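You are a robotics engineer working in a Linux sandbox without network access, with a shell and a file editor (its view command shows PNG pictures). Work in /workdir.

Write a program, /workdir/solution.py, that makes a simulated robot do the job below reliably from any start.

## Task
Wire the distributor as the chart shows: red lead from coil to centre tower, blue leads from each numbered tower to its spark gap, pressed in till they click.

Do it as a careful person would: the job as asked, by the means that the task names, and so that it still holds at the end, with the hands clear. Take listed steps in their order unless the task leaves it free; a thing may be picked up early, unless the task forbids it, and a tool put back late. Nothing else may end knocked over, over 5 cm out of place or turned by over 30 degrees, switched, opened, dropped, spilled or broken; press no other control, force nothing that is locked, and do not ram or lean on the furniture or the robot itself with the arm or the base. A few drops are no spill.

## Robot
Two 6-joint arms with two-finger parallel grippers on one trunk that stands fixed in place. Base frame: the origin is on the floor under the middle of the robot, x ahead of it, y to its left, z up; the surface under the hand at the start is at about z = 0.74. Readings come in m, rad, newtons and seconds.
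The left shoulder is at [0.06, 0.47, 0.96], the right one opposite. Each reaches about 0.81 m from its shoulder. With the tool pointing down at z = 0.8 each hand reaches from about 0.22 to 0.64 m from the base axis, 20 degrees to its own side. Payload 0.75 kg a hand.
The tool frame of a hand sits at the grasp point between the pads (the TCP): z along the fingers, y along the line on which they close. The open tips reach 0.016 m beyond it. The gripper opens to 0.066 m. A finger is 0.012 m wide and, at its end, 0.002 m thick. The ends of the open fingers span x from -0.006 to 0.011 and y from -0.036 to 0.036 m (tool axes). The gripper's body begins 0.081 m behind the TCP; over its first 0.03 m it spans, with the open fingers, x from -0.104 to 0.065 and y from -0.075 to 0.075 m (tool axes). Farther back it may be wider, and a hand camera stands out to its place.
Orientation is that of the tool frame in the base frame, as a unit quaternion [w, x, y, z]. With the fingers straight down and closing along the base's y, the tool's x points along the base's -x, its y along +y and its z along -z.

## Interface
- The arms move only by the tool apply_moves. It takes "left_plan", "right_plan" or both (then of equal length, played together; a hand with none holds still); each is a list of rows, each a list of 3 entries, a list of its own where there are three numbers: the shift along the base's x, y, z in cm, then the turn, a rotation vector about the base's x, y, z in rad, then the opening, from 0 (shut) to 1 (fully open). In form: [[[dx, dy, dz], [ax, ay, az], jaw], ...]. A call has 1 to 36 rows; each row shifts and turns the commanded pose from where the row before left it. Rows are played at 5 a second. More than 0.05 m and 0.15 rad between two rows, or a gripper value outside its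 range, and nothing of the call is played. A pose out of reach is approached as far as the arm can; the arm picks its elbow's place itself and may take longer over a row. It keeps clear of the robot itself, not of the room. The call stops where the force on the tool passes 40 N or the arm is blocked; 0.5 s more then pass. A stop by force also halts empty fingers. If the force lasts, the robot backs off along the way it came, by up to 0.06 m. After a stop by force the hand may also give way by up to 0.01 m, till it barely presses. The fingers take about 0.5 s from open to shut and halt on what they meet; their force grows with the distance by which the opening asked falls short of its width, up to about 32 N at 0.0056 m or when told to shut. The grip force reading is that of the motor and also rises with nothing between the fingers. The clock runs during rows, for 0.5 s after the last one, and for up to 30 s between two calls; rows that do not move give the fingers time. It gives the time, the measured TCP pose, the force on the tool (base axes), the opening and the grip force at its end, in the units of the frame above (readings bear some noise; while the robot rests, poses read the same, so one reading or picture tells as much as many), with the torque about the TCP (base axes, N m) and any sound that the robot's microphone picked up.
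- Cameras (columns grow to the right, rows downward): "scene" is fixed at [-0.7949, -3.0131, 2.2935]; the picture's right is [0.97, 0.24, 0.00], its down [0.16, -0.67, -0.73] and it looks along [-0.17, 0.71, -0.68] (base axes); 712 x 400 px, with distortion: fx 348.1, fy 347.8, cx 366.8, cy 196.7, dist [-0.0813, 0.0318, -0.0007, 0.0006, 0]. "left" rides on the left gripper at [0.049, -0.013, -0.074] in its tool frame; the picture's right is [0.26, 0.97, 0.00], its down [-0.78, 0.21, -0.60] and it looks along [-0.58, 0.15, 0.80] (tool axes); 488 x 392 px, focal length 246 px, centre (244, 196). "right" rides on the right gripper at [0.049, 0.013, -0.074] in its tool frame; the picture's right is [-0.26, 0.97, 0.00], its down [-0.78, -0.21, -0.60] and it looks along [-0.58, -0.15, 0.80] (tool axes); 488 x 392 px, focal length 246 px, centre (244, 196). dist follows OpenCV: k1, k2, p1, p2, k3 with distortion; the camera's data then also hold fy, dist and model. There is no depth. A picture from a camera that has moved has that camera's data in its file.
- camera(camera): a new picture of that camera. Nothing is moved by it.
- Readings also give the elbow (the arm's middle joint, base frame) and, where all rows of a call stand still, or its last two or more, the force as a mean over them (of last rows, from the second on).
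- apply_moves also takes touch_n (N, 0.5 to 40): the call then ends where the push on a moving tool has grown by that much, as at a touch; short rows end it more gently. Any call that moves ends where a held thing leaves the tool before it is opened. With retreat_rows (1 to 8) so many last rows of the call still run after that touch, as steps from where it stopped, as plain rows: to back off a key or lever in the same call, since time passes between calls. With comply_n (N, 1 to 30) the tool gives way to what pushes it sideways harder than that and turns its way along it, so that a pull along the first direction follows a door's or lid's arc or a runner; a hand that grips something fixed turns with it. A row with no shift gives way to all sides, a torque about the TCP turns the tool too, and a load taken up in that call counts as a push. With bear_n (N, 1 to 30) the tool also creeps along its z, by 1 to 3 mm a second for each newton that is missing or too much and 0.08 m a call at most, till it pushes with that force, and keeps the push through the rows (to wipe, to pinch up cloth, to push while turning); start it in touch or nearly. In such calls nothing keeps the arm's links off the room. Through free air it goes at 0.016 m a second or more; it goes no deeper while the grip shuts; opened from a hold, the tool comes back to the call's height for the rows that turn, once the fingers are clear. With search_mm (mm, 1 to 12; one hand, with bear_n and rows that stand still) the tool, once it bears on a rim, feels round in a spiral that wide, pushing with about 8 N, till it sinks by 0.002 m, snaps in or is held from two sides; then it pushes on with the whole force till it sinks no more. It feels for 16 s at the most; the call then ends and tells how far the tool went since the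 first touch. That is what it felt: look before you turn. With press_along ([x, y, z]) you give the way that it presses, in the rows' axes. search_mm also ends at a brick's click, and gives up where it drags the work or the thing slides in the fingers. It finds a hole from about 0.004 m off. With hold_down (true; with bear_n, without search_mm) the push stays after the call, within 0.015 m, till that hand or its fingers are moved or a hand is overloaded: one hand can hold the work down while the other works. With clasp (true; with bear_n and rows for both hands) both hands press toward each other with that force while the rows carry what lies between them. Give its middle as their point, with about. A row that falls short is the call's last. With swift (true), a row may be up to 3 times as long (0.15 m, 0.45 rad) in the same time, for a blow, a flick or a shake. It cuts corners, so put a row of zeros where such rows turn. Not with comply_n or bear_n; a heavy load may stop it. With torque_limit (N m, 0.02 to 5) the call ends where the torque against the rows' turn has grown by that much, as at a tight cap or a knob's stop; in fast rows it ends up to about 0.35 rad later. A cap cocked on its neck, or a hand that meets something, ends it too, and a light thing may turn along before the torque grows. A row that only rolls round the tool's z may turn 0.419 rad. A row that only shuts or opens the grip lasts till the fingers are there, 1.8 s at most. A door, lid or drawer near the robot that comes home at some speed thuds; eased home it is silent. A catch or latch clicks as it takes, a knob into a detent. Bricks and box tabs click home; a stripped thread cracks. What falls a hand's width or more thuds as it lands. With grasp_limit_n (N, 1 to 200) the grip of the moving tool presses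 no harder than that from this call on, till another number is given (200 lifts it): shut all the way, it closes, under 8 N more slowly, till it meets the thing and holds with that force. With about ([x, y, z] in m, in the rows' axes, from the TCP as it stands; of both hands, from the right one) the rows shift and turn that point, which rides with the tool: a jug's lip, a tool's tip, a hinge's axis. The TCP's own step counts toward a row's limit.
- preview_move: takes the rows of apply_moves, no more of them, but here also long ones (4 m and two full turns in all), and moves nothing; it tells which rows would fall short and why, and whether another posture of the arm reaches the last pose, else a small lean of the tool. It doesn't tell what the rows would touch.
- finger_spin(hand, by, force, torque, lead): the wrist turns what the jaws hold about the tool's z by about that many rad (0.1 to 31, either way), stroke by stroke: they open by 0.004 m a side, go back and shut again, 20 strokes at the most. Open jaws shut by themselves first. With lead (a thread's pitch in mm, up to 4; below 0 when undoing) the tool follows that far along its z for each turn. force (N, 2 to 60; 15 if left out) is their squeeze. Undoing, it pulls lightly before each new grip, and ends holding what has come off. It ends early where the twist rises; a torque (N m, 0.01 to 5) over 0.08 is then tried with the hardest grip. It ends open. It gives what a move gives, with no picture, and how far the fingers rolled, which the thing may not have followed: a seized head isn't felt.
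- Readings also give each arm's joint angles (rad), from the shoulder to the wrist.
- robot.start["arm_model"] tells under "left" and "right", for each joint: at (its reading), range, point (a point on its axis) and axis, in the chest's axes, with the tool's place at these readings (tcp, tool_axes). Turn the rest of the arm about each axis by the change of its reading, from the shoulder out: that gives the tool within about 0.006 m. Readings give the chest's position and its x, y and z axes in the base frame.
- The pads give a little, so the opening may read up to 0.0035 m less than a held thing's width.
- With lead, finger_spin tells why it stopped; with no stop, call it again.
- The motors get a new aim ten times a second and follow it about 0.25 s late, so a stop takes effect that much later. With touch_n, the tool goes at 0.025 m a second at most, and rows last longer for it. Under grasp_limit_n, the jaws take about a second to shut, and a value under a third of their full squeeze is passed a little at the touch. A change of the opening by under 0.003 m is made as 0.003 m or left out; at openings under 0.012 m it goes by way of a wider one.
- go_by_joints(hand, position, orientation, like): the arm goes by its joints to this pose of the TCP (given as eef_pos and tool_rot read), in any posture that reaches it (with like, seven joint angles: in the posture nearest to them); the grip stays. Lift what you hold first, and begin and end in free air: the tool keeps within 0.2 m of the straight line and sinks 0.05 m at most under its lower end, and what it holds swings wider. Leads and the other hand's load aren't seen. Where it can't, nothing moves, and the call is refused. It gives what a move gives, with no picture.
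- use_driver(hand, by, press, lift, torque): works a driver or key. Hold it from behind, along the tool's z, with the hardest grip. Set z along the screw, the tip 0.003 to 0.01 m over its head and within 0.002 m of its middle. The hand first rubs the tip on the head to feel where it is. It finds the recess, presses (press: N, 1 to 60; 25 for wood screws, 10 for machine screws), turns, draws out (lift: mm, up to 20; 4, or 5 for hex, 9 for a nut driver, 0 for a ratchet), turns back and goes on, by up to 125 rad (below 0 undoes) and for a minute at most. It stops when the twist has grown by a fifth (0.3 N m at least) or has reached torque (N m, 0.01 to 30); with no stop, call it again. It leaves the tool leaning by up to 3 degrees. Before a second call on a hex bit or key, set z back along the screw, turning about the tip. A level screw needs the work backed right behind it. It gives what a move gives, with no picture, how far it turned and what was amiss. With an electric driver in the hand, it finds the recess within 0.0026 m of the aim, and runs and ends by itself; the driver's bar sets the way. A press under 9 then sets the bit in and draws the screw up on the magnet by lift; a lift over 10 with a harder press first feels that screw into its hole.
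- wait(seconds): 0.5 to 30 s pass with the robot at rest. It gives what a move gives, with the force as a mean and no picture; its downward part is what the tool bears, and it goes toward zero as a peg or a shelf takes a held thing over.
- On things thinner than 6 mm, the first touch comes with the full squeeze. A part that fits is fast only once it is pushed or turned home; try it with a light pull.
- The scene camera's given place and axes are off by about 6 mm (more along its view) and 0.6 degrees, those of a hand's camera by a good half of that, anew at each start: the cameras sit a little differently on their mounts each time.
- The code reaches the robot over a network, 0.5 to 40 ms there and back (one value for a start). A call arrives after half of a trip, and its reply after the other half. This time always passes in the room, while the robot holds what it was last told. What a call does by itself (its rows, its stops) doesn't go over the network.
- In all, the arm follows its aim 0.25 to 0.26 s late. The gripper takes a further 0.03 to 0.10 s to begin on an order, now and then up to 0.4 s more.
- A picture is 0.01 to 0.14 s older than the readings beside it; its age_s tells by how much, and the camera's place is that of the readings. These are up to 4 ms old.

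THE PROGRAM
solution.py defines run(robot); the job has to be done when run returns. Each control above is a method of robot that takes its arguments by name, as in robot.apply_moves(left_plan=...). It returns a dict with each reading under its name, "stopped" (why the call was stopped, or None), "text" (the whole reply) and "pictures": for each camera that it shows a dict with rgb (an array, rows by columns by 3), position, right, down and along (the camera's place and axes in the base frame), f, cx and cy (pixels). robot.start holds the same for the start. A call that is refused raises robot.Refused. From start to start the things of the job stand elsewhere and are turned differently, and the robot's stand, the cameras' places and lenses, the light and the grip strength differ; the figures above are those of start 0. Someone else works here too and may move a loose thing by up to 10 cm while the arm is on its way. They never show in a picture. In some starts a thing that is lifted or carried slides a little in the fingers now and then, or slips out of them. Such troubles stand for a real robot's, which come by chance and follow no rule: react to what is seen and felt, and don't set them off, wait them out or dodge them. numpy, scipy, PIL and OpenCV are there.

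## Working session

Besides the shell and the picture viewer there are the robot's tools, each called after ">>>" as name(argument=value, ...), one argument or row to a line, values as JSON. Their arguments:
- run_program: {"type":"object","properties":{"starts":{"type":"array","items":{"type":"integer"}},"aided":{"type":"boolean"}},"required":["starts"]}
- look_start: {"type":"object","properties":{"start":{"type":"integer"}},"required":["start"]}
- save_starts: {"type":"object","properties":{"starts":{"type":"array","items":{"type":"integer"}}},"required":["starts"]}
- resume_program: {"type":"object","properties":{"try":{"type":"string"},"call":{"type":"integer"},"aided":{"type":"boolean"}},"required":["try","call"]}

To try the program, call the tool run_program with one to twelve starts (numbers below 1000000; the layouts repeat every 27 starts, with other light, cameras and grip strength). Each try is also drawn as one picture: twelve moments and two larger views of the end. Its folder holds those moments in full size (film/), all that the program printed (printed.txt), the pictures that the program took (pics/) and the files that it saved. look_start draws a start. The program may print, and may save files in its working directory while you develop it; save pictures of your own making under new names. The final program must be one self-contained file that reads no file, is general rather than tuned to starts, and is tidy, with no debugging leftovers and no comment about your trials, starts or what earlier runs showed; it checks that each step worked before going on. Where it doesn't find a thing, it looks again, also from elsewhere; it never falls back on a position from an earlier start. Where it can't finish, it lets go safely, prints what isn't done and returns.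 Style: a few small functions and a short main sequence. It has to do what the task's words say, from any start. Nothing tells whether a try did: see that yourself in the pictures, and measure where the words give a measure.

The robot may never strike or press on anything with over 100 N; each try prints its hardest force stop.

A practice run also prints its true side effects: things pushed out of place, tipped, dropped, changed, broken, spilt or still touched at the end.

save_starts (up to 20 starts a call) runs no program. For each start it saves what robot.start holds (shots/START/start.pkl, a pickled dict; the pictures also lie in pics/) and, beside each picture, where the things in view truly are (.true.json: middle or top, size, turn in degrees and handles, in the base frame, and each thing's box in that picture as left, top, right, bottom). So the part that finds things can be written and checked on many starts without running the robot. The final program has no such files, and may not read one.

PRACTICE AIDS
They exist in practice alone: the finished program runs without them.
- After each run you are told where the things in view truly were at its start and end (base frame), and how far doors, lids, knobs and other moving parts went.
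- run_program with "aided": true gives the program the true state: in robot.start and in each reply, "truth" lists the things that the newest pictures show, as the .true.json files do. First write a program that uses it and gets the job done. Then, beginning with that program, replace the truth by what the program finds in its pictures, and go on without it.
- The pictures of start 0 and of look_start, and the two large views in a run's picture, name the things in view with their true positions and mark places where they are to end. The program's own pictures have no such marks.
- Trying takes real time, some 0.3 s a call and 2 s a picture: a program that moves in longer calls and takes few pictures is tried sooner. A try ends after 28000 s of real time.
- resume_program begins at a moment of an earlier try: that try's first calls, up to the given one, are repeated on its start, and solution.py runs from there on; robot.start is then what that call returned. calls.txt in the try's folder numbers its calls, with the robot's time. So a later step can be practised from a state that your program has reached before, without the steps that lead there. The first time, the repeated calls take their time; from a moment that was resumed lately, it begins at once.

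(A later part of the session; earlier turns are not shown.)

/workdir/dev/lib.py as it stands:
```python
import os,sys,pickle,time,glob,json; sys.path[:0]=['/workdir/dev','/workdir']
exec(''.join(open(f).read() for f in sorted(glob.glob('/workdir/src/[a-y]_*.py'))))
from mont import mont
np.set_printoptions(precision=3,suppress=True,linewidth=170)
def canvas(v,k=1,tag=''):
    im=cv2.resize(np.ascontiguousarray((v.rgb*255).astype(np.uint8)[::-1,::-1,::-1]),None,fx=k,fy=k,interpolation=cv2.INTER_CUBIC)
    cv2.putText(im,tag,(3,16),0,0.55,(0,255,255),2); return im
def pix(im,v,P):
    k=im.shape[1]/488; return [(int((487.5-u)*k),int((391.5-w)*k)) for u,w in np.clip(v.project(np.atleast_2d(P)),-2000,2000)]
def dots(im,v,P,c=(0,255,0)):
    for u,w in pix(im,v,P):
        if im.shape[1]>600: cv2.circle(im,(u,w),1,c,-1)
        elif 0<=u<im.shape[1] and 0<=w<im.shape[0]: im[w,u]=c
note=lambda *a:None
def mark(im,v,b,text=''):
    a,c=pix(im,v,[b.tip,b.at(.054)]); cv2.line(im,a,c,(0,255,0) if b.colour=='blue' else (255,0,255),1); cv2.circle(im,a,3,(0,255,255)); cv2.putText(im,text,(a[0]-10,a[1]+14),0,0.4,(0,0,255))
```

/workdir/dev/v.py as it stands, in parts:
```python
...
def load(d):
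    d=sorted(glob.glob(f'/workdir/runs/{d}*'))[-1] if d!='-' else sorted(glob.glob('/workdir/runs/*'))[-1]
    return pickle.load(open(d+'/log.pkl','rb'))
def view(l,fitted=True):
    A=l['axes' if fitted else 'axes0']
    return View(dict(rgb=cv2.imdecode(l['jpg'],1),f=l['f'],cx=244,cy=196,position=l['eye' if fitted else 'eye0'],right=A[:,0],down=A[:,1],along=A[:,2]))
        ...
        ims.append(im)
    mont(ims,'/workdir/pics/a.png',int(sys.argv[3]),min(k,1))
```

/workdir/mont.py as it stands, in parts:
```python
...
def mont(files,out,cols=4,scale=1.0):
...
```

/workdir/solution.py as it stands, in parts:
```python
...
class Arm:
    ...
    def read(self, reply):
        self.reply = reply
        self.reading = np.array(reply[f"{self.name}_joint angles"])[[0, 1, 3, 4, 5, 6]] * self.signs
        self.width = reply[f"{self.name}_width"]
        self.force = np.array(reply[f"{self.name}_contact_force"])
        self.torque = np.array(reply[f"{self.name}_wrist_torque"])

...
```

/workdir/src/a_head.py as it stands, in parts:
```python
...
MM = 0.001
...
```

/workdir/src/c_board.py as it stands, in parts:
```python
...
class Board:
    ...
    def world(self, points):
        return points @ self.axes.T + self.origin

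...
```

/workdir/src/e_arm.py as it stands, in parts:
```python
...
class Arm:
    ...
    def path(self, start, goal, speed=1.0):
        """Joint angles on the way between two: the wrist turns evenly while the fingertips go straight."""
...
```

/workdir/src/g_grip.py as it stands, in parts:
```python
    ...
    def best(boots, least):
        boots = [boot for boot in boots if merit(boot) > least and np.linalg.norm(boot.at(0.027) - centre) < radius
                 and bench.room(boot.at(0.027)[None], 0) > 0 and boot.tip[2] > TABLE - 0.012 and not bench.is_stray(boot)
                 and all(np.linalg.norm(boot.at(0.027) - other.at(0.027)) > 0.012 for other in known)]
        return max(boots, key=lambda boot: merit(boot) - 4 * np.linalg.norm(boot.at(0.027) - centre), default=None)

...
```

>>> run_program(
  starts=[227,228,229,230,231,232,233,234,235,236],
)

```text
start 227: the program ran to its end; ended at 1374 s after 792 calls; force stops 0; side effects: none; picture: runs/068_start227/film.png
truly, at the start (base frame, m): red ignition lead middle [0.376, 0.285, 0.744]; lead boot middle [0.282, 0.267, 0.748], turned -80.0 degrees; lead boot middle [0.287, 0.225, 0.748], turned -79.0 degrees; blue ignition lead middle [0.388, 0.413, 0.744]; lead boot middle [0.265, 0.428, 0.748], turned -87.0 degrees; lead boot middle [0.267, 0.384, 0.748], turned -87.0 degrees; blue ignition lead middle [0.421, -0.104, 0.745]; lead boot middle [0.294, -0.105, 0.748], turned -67.0 degrees; lead boot middle [0.311, -0.146, 0.748], turned -67.0 degrees; blue ignition lead middle [0.387, -0.291, 0.744]; lead boot middle [0.282, -0.225, 0.748], turned -112.0 degrees; lead boot middle [0.265, -0.266, 0.748], turned -112.0 degrees; blue ignition lead middle [0.482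, -0.42, 0.744]; lead boot middle [0.37, -0.368, 0.748], turned -105.0 degrees; lead boot middle [0.359, -0.41, 0.748], turned -105.0 degrees; wiring chart middle [0.682, -0.029, 0.873], turned -82.0 degrees
truly, at the end (base frame, m): red ignition lead middle [0.507, 0.154, 0.987]; lead boot middle [0.48, 0.1, 0.901], turned -86.0 degrees; lead boot middle [0.48, 0.205, 0.898], turned -160.0 degrees; blue ignition lead middle [0.421, 0.088, 0.968]; lead boot middle [0.504, 0.124, 0.895], turned -95.0 degrees; lead boot middle [0.368, 0.115, 0.831], turned -125.0 degrees; blue ignition lead middle [0.422, -0.004, 0.973]; lead boot middle [0.368, -0.044, 0.831], turned -6.0 degrees; lead boot middle [0.456, 0.076, 0.895], turned -8.0 degrees; blue ignition lead middle [0.416, 0.043, 0.976]; lead boot middle [0.368, 0.009, 0.831], turned -5.0 degrees; lead boot middle [0.504, 0.076, 0.895], turned 2.0 degrees; blue ignition lead middle [0.402, 0.064, 0.964]; lead boot middle [0.368, 0.062, 0.831], turned -65.0 degrees; lead boot middle [0.456, 0.124, 0.895], turned -102.0 degrees
Trying again, as the lead hangs awkwardly from this boot.
Trying again, as the lead hangs awkwardly from this boot.
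All five leads are in.

start 228: the program ran to its end; ended at 1363 s after 849 calls; force stops 0; side effects: none; picture: runs/068_start228/film.png
truly, at the start (base frame, m): red ignition lead middle [0.525, 0.236, 0.744]; lead boot middle [0.436, 0.283, 0.748], turned -119.0 degrees; lead boot middle [0.415, 0.244, 0.748], turned -119.0 degrees; blue ignition lead middle [0.489, 0.355, 0.744]; lead boot middle [0.369, 0.389, 0.748], turned -96.0 degrees; lead boot middle [0.365, 0.346, 0.748], turned -96.0 degrees; blue ignition lead middle [0.422, -0.159, 0.745]; lead boot middle [0.324, -0.085, 0.748], turned -92.0 degrees; lead boot middle [0.323, -0.129, 0.748], turned -92.0 degrees; blue ignition lead middle [0.421, -0.275, 0.744]; lead boot middle [0.307, -0.226, 0.748], turned -103.0 degrees; lead boot middle [0.297, -0.269, 0.748], turned -103.0 degrees; blue ignition lead middle [0.47, -0.416, 0.744]; lead boot middle [0.37, -0.343, 0.748], turned -116.0 degrees; lead boot middle [0.35, -0.382, 0.748], turned -116.0 degrees
truly, at the end (base frame, m): red ignition lead middle [0.553, 0.094, 0.991]; lead boot middle [0.53, 0.05, 0.901], turned -99.0 degrees; lead boot middle [0.53, 0.155, 0.898], turned 177.0 degrees; blue ignition lead middle [0.468, 0.055, 0.974]; lead boot middle [0.554, 0.074, 0.895], turned -88.0 degrees; lead boot middle [0.418, 0.065, 0.831], turned -121.0 degrees; blue ignition lead middle [0.487, -0.034, 0.959]; lead boot middle [0.418, -0.041, 0.831], turned -52.0 degrees; lead boot middle [0.553, 0.026, 0.895], turned -71.0 degrees; blue ignition lead middle [0.443, 0.026, 0.968]; lead boot middle [0.506, 0.074, 0.895], turned -4.0 degrees; lead boot middle [0.418, 0.012, 0.831], turned 9.0 degrees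; blue ignition lead middle [0.451, -0.052, 0.975]; lead boot middle [0.418, -0.094, 0.831], turned 18.0 degrees; lead boot middle [0.506, 0.026, 0.895], turned 9.0 degrees
Trying again, as there is no boot between the fingers.
All five leads are in.

start 229: the program ran to its end; ended at 1486 s after 879 calls; force stops 2, the hardest at 45 N; side effects: none; picture: runs/068_start229/film.png
truly, at the start (base frame, m): red ignition lead middle [0.314, 0.239, 0.745]; blue ignition lead middle [0.412, 0.364, 0.744]; lead boot middle [0.29, 0.387, 0.748], turned -91.0 degrees; lead boot middle [0.289, 0.343, 0.748], turned -91.0 degrees; blue ignition lead middle [0.394, -0.138, 0.752]; lead boot middle [0.276, -0.174, 0.748], turned -62.0 degrees; lead boot middle [0.297, -0.213, 0.748], turned -62.0 degrees; blue ignition lead middle [0.399, -0.241, 0.744]; lead boot middle [0.278, -0.269, 0.748], turned -67.0 degrees; lead boot middle [0.295, -0.309, 0.748], turned -67.0 degrees; blue ignition lead middle [0.326, -0.284, 0.755]; lead boot middle [0.205, -0.272, 0.748], turned -82.0 degrees; lead boot middle [0.211, -0.315, 0.748], turned -83.0 degrees; wiring chart middle [0.637, 0.113, 0.873], turned -73.0 degrees
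truly, at the end (base frame, m): red ignition lead middle [0.434, 0.101, 1.002]; lead boot middle [0.43, 0.155, 0.898], turned -150.0 degrees; lead boot middle [0.43, 0.05, 0.901], turned -151.0 degrees; blue ignition lead middle [0.362, 0.042, 0.969]; lead boot middle [0.454, 0.074, 0.895], turned -93.0 degrees; lead boot middle [0.318, 0.065, 0.831], turned -130.0 degrees; blue ignition lead middle [0.378, 0.013, 0.955]; lead boot middle [0.318, 0.013, 0.831], turned -49.0 degrees; lead boot middle [0.406, 0.075, 0.895], turned -19.0 degrees; blue ignition lead middle [0.353, -0.05, 0.976]; lead boot middle [0.318, -0.094, 0.831], turned 26.0 degrees; lead boot middle [0.406, 0.026, 0.895], turned 21.0 degrees; blue ignition lead middle [0.386, -0.021, 0.976]; lead boot middle [0.319, -0.041, 0.832], turned 0.0 degrees; lead boot middle [0.454, 0.026, 0.895], turned -3.0 degrees
Trying again, as the lead hangs awkwardly from this boot.
Trying again, as the fingers missed the cable.
Trying again, as there is no boot between the fingers.
Trying again, as there is no boot between the fingers.
Trying again, as the right arm did not get through its move (stopped in row 10 (right hand): the force on the tool passed its limit at 43 N (the readings are from after the stop); the commanded pose is now the measured one).
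All five leads are in.

start 230: the program ran to its end; ended at 1197 s after 753 calls; force stops 0; side effects: none; picture: runs/068_start230/film.png
truly, at the start (base frame, m): red ignition lead middle [0.32, 0.267, 0.744]; lead boot middle [0.22, 0.229, 0.748], turned -57.0 degrees; lead boot middle [0.244, 0.192, 0.748], turned -57.0 degrees; blue ignition lead middle [0.377, 0.475, 0.744]; lead boot middle [0.262, 0.429, 0.748], turned -58.0 degrees; lead boot middle [0.285, 0.391, 0.748], turned -58.0 degrees; blue ignition lead middle [0.451, -0.157, 0.745]; lead boot middle [0.325, -0.176, 0.748], turned -57.0 degrees; lead boot middle [0.349, -0.213, 0.748], turned -57.0 degrees; blue ignition lead middle [0.419, -0.265, 0.744]; lead boot middle [0.289, -0.273, 0.748], turned -73.0 degrees; lead boot middle [0.337, -0.37, 0.752], turned -50.0 degrees; blue ignition lead middle [0.342, -0.325, 0.746]; lead boot middle [0.217, -0.327, 0.748], turned -78.0 degrees; lead boot middle [0.228, -0.373, 0.748], turned -79.0 degrees
truly, at the end (base frame, m): red ignition lead middle [0.436, 0.1, 1.002]; lead boot middle [0.43, 0.154, 0.898], turned -148.0 degrees; lead boot middle [0.43, 0.05, 0.901], turned -149.0 degrees; blue ignition lead middle [0.378, 0.044, 0.972]; lead boot middle [0.453, 0.074, 0.895], turned -97.0 degrees; lead boot middle [0.318, 0.065, 0.832], turned -131.0 degrees; blue ignition lead middle [0.353, 0.014, 0.968]; lead boot middle [0.318, 0.013, 0.831], turned -55.0 degrees; lead boot middle [0.405, 0.074, 0.895], turned -111.0 degrees; blue ignition lead middle [0.345, -0.044, 0.976]; lead boot middle [0.318, -0.094, 0.831], turned 25.0 degrees; lead boot middle [0.406, 0.026, 0.895], turned 24.0 degrees; blue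 ignition lead middle [0.366, -0.006, 0.976]; lead boot middle [0.318, -0.041, 0.831], turned -12.0 degrees; lead boot middle [0.454, 0.026, 0.895], turned -2.0 degrees
All five leads are in.

start 231: the program ran to its end; ended at 1077 s after 710 calls; force stops 0; side effects: none; picture: runs/068_start231/film.png
truly, at the start (base frame, m): red ignition lead middle [0.374, 0.221, 0.758]; lead boot middle [0.282, 0.273, 0.748], turned -109.0 degrees; lead boot middle [0.268, 0.231, 0.748], turned -109.0 degrees; blue ignition lead middle [0.43, 0.429, 0.744]; lead boot middle [0.31, 0.461, 0.748], turned -95.0 degrees; lead boot middle [0.306, 0.417, 0.748], turned -95.0 degrees; blue ignition lead middle [0.423, -0.125, 0.744]; lead boot middle [0.297, -0.141, 0.748], turned -59.0 degrees; lead boot middle [0.319, -0.178, 0.748], turned -59.0 degrees; blue ignition lead middle [0.523, -0.215, 0.744]; lead boot middle [0.399, -0.206, 0.748], turned -84.0 degrees; lead boot middle [0.404, -0.25, 0.748], turned -84.0 degrees; blue ignition lead middle [0.375, -0.34, 0.744]; lead boot middle [0.273, -0.27, 0.748], turned -115.0 degrees; lead boot middle [0.254, -0.31, 0.748], turned -115.0 degrees; wiring chart middle [0.689, 0.138, 0.873], turned -89.0 degrees
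truly, at the end (base frame, m): red ignition lead middle [0.469, 0.154, 1.002]; lead boot middle [0.48, 0.205, 0.898], turned -102.0 degrees; lead boot middle [0.48, 0.1, 0.901], turned -120.0 degrees; blue ignition lead middle [0.436, 0.167, 0.913]; lead boot middle [0.504, 0.124, 0.895], turned -93.0 degrees; lead boot middle [0.368, 0.115, 0.831], turned -128.0 degrees; blue ignition lead middle [0.451, 0.117, 0.942]; lead boot middle [0.368, 0.062, 0.831], turned -54.0 degrees; lead boot middle [0.455, 0.125, 0.895], turned -147.0 degrees; blue ignition lead middle [0.396, 0.007, 0.976]; lead boot middle [0.368, -0.044, 0.831], turned 10.0 degrees; lead boot middle [0.456, 0.076, 0.895], turned 13.0 degrees; blue ignition lead middle [0.418, 0.042, 0.976]; lead boot middle [0.368, 0.009, 0.831], turned -10.0 degrees; lead boot middle [0.504, 0.076, 0.895], turned -11.0 degrees
All five leads are in.

start 232: the program ran to its end; ended at 1258 s after 776 calls; force stops 0; side effects: none; picture: runs/068_start232/film.png
truly, at the start (base frame, m): red ignition lead middle [0.344, 0.338, 0.744]; lead boot middle [0.237, 0.338, 0.748], turned -78.0 degrees; lead boot middle [0.246, 0.295, 0.748], turned -79.0 degrees; blue ignition lead middle [0.491, 0.499, 0.744]; lead boot middle [0.37, 0.472, 0.748], turned -67.0 degrees; lead boot middle [0.387, 0.431, 0.748], turned -67.0 degrees; blue ignition lead middle [0.39, -0.096, 0.748]; lead boot middle [0.275, -0.061, 0.748], turned -61.0 degrees; lead boot middle [0.3, -0.109, 0.749], turned -55.0 degrees; blue ignition lead middle [0.483, -0.261, 0.744]; lead boot middle [0.364, -0.226, 0.748], turned -96.0 degrees; lead boot middle [0.359, -0.27, 0.748], turned -96.0 degrees; blue ignition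 lead middle [0.454, -0.376, 0.744]; lead boot middle [0.332, -0.354, 0.748], turned -90.0 degrees; lead boot middle [0.332, -0.398, 0.748], turned -90.0 degrees; wiring chart middle [0.701, 0.06, 0.873], turned -109.0 degrees
truly, at the end (base frame, m): red ignition lead middle [0.487, 0.149, 1.002]; lead boot middle [0.48, 0.205, 0.898], turned -145.0 degrees; lead boot middle [0.48, 0.1, 0.901], turned -147.0 degrees; blue ignition lead middle [0.421, 0.085, 0.969]; lead boot middle [0.504, 0.124, 0.895], turned -122.0 degrees; lead boot middle [0.368, 0.115, 0.831], turned -154.0 degrees; blue ignition lead middle [0.486, 0.009, 0.892]; lead boot middle [0.369, 0.009, 0.831], turned -26.0 degrees; lead boot middle [0.504, 0.075, 0.895], turned -51.0 degrees; blue ignition lead middle [0.396, 0.007, 0.975]; lead boot middle [0.368, -0.044, 0.831], turned -5.0 degrees; lead boot middle [0.456, 0.076, 0.895], turned -2.0 degrees; blue ignition lead middle [0.4, 0.066, 0.963]; lead boot middle [0.368, 0.063, 0.831], turned -49.0 degrees; lead boot middle [0.456, 0.124, 0.895], turned -100.0 degrees
Trying again, as the lead hangs awkwardly from this boot.
All five leads are in.

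start 233: the program ran to its end; ended at 1113 s after 714 calls; force stops 0; side effects: none; picture: runs/068_start233/film.png
truly, at the start (base frame, m): red ignition lead middle [0.35, 0.196, 0.744]; lead boot middle [0.245, 0.216, 0.748], turned -89.0 degrees; lead boot middle [0.244, 0.172, 0.748], turned -89.0 degrees; blue ignition lead middle [0.485, 0.312, 0.744]; lead boot middle [0.36, 0.314, 0.748], turned -81.0 degrees; lead boot middle [0.368, 0.27, 0.748], turned -81.0 degrees; blue ignition lead middle [0.409, -0.216, 0.744]; lead boot middle [0.282, -0.212, 0.748], turned -73.0 degrees; lead boot middle [0.296, -0.254, 0.748], turned -73.0 degrees; blue ignition lead middle [0.384, -0.336, 0.744]; lead boot middle [0.264, -0.306, 0.748], turned -94.0 degrees; lead boot middle [0.261, -0.35, 0.748], turned -94.0 degrees; blue ignition lead middle [0.386, -0.488, 0.744]; lead boot middle [0.28, -0.425, 0.748], turned -111.0 degrees; lead boot middle [0.264, -0.466, 0.748], turned -111.0 degrees; wiring chart middle [0.704, 0.07, 0.873], turned -87.0 degrees
truly, at the end (base frame, m): red ignition lead middle [0.486, 0.049, 1.002]; lead boot middle [0.48, 0.105, 0.898], turned -154.0 degrees; lead boot middle [0.48, 0.0, 0.901], turned -156.0 degrees; blue ignition lead middle [0.422, -0.011, 0.97]; lead boot middle [0.503, 0.024, 0.895], turned -131.0 degrees; lead boot middle [0.368, 0.015, 0.831], turned -126.0 degrees; blue ignition lead middle [0.402, -0.034, 0.966]; lead boot middle [0.368, -0.038, 0.831], turned -84.0 degrees; lead boot middle [0.456, 0.024, 0.895], turned -133.0 degrees; blue ignition lead middle [0.416, -0.058, 0.976]; lead boot middle [0.368, -0.091, 0.831], turned -10.0 degrees; lead boot middle [0.504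, -0.024, 0.895], turned -1.0 degrees; blue ignition lead middle [0.395, -0.093, 0.976]; lead boot middle [0.368, -0.144, 0.831], turned 20.0 degrees; lead boot middle [0.456, -0.024, 0.895], turned 21.0 degrees
All five leads are in.

start 234: the program ran to its end; ended at 2315 s after 1203 calls; force stops 1, the hardest at 40 N; side effects: none; picture: runs/068_start234/film.png
truly, at the start (base frame, m): red ignition lead middle [0.328, 0.169, 0.744]; lead boot middle [0.222, 0.186, 0.748], turned -87.0 degrees; lead boot middle [0.224, 0.142, 0.748], turned -87.0 degrees; blue ignition lead middle [0.334, 0.27, 0.744]; lead boot middle [0.217, 0.312, 0.748], turned -100.0 degrees; lead boot middle [0.21, 0.268, 0.748], turned -100.0 degrees; blue ignition lead middle [0.318, -0.183, 0.785]; lead boot middle [0.249, -0.264, 0.749], turned -62.0 degrees; blue ignition lead middle [0.333, -0.38, 0.744]; lead boot middle [0.217, -0.335, 0.748], turned -101.0 degrees; lead boot middle [0.208, -0.378, 0.748], turned -101.0 degrees; blue ignition lead middle [0.38, -0.553, 0.744]; lead boot middle [0.261, -0.521, 0.748], turned -95.0 degrees; lead boot middle [0.257, -0.565, 0.748], turned -95.0 degrees; wiring chart middle [0.647, -0.023, 0.873], turned -71.0 degrees
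truly, at the end (base frame, m): red ignition lead middle [0.441, -0.001, 1.001]; lead boot middle [0.43, 0.054, 0.898], turned -159.0 degrees; lead boot middle [0.43, -0.05, 0.901], turned -156.0 degrees; blue ignition lead middle [0.386, -0.069, 0.964]; lead boot middle [0.453, -0.026, 0.895], turned -123.0 degrees; lead boot middle [0.319, -0.036, 0.831], turned -120.0 degrees; blue ignition lead middle [0.367, -0.141, 0.883]; lead boot middle [0.318, -0.193, 0.831], turned -16.0 degrees; lead boot middle [0.406, -0.074, 0.895], turned 146.0 degrees; blue ignition lead middle [0.362, -0.093, 0.962]; lead boot middle [0.319, -0.088, 0.831], turned -60.0 degrees; lead boot middle [0.405, -0.026, 0.895], turned -75.0 degrees; blue ignition lead middle [0.39, -0.105, 0.973]; lead boot middle [0.319, -0.141, 0.832], turned -17.0 degrees; lead boot middle [0.454, -0.074, 0.895], turned 1.0 degrees
Trying again, as the right arm did not get through its move (stopped in row 6 (right hand): the held thing left the tool; the commanded pose is now the measured one).
Trying again, as there is no boot between the fingers.
Trying again, as there is no boot between the fingers.
Trying again, as the free boot for the tower 4 can't be found.
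Trying again, as there is no boot between the fingers.
Trying again, as something is in the right hand's way.
All five leads are in.

start 235: the program ran to its end; ended at 1439 s after 900 calls; force stops 0; side effects: none; picture: runs/068_start235/film.png
truly, at the start (base frame, m): red ignition lead middle [0.381, 0.114, 0.745]; lead boot middle [0.292, 0.13, 0.748], turned -109.0 degrees; lead boot middle [0.277, 0.088, 0.748], turned -107.0 degrees; blue ignition lead middle [0.489, 0.247, 0.747]; lead boot middle [0.404, 0.336, 0.749], turned -126.0 degrees; lead boot middle [0.376, 0.301, 0.749], turned -125.0 degrees; blue ignition lead middle [0.536, -0.348, 0.747]; lead boot middle [0.43, -0.289, 0.748], turned -111.0 degrees; lead boot middle [0.431, -0.291, 0.765], turned -128.0 degrees; blue ignition lead middle [0.486, -0.389, 0.746]; lead boot middle [0.362, -0.376, 0.748], turned -85.0 degrees; lead boot middle [0.367, -0.431, 0.748], turned -81.0 degrees; blue ignition lead middle [0.498, -0.467, 0.744]; lead boot middle [0.378, -0.499, 0.748], turned -65.0 degrees; lead boot middle [0.396, -0.539, 0.748], turned -65.0 degrees; wiring chart middle [0.664, 0.006, 0.874], turned -86.0 degrees
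truly, at the end (base frame, m): red ignition lead middle [0.511, 0.002, 0.983]; lead boot middle [0.48, -0.05, 0.901], turned -116.0 degrees; lead boot middle [0.481, 0.055, 0.898], turned -171.0 degrees; blue ignition lead middle [0.424, -0.069, 0.95]; lead boot middle [0.368, -0.035, 0.831], turned -102.0 degrees; lead boot middle [0.504, -0.026, 0.895], turned -125.0 degrees; blue ignition lead middle [0.398, -0.079, 0.969]; lead boot middle [0.455, -0.026, 0.895], turned 5.0 degrees; lead boot middle [0.368, -0.088, 0.831], turned -9.0 degrees; blue ignition lead middle [0.417, -0.11, 0.976]; lead boot middle [0.368, -0.141, 0.831], turned -6.0 degrees; lead boot middle [0.504, -0.074, 0.895], turned 11.0 degrees; blue ignition lead middle [0.396, -0.145, 0.976]; lead boot middle [0.368, -0.194, 0.831], turned 19.0 degrees; lead boot middle [0.456, -0.074, 0.895], turned 17.0 degrees
Trying again, as the lead hangs awkwardly from this boot.
Trying again, as the lead hangs awkwardly from this boot.
All five leads are in.

start 236: the program ran to its end; ended at 1291 s after 760 calls; force stops 0; side effects: none; picture: runs/068_start236/film.png
truly, at the start (base frame, m): red ignition lead middle [0.324, 0.197, 0.744]; lead boot middle [0.246, 0.182, 0.748], turned -101.0 degrees; lead boot middle [0.238, 0.139, 0.748], turned -100.0 degrees; blue ignition lead middle [0.511, 0.381, 0.744]; lead boot middle [0.391, 0.413, 0.748], turned -95.0 degrees; lead boot middle [0.388, 0.369, 0.748], turned -95.0 degrees; blue ignition lead middle [0.374, -0.162, 0.744]; lead boot middle [0.248, -0.169, 0.748], turned -63.0 degrees; lead boot middle [0.268, -0.208, 0.748], turned -62.0 degrees; blue ignition lead middle [0.455, -0.29, 0.744]; lead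 boot middle [0.331, -0.283, 0.748], turned -83.0 degrees; lead boot middle [0.336, -0.326, 0.748], turned -83.0 degrees; blue ignition lead middle [0.419, -0.379, 0.744]; lead boot middle [0.302, -0.42, 0.748], turned -60.0 degrees; lead boot middle [0.323, -0.458, 0.748], turned -60.0 degrees
truly, at the end (base frame, m): red ignition lead middle [0.506, 0.092, 0.987]; lead boot middle [0.48, 0.05, 0.901], turned -85.0 degrees; lead boot middle [0.48, 0.155, 0.898], turned -174.0 degrees; blue ignition lead middle [0.43, 0.041, 0.97]; lead boot middle [0.503, 0.074, 0.895], turned -86.0 degrees; lead boot middle [0.369, 0.065, 0.831], turned -126.0 degrees; blue ignition lead middle [0.407, 0.009, 0.966]; lead boot middle [0.368, 0.012, 0.831], turned -54.0 degrees; lead boot middle [0.456, 0.074, 0.895], turned -105.0 degrees; blue ignition lead middle [0.416, -0.009, 0.976]; lead boot middle [0.368, -0.041, 0.831], turned -11.0 degrees; lead boot middle [0.504, 0.026, 0.895], turned -2.0 degrees; blue ignition lead middle [0.397, -0.044, 0.976]; lead boot middle [0.368, -0.094, 0.831], turned 24.0 degrees; lead boot middle [0.456, 0.026, 0.895], turned 19.0 degrees
All five leads are in.
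```

```bash
cd /workdir/dev && cat > t_lab.py <<'EOF'
from v import *
done={}
for d in sorted(glob.glob('/workdir/runs/0[4-6]*'),reverse=True):
    st=int(d.split('start')[1])
    if st%27 in done or not os.path.exists(d+'/log.pkl'): continue
    log=pickle.load(open(d+'/log.pkl','rb')); best=None
    for l in log[:60]:
        if not l['board'] or 'bring' not in l['tag'] and 'watch' not in l['tag']: continue
        b=Board(*l['board']); c=b.world(np.array([48.5,13,132])*MM); e=l['eye']-c
        s=-e[0]/np.linalg.norm(e)-2*np.linalg.norm(e)
        px=l['f']*((c-l['eye'])@l['axes'])[:2]/((c-l['eye'])@l['axes'])[2]
        if abs(px).max()<140 and (best is None or s>best[0]): best=(s,l,c)
    if not best: continue
    _,l,c=best; v=view(l); im=canvas(v); u,w=pix(im,v,c)[0]; r=int(v.f*.05/((c-v.eye)@v.axes[:,2]))
    im=cv2.resize(np.pad(im,((200,200),(200,200),(0,0)))[w+200-r*2//3:w+200+r*2//3,u+200-r:u+200+r],(255,170),interpolation=cv2.INTER_CUBIC)
    im=(255*(im/255.)**.7).astype(np.uint8); cv2.putText(im,f'L{st%27}',(3,16),0,.55,(0,255,255),2); done[st%27]=im
print(len(done)); mont([done[k] for k in sorted(done)],'/workdir/pics/a.png',6,1)
EOF
python t_lab.py
```

```text
25
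```

View /workdir/pics/a.png

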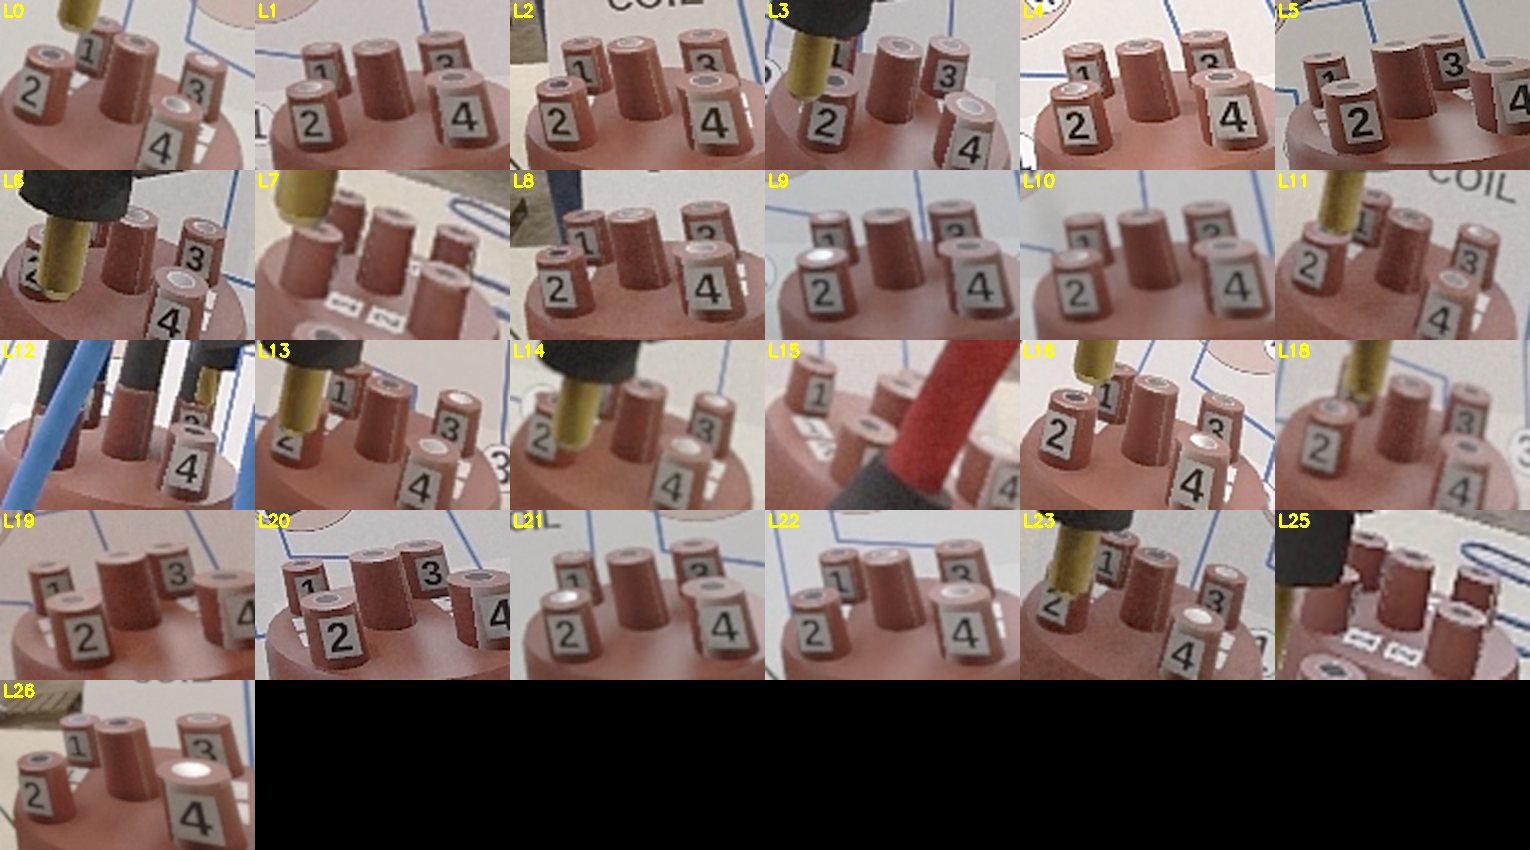

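```bash
cd /workdir && cmp solution.py final_v3.py && echo same && wc -l solution.py && python -c "import ast,sys; ast.parse(open('solution.py').read()); print('ok')" && grep -n "open(\|pickle\|truth\|imwrite\|np.save\|np.load" solution.py | head; ls
```

```text
same
2114 solution.py
ok
__pycache__
dev
final_v1.py
final_v2.py
final_v3.py
mk.sh
mont.py
notes.txt
pics
runs
shots
solution.py
src
src_old10
src_old11
src_old12
src_old13
src_old14
src_old15
src_old16
src_old17
src_old3
src_old4
src_old5
src_old6
src_old7
src_old8
src_old9
start0
tmp
```

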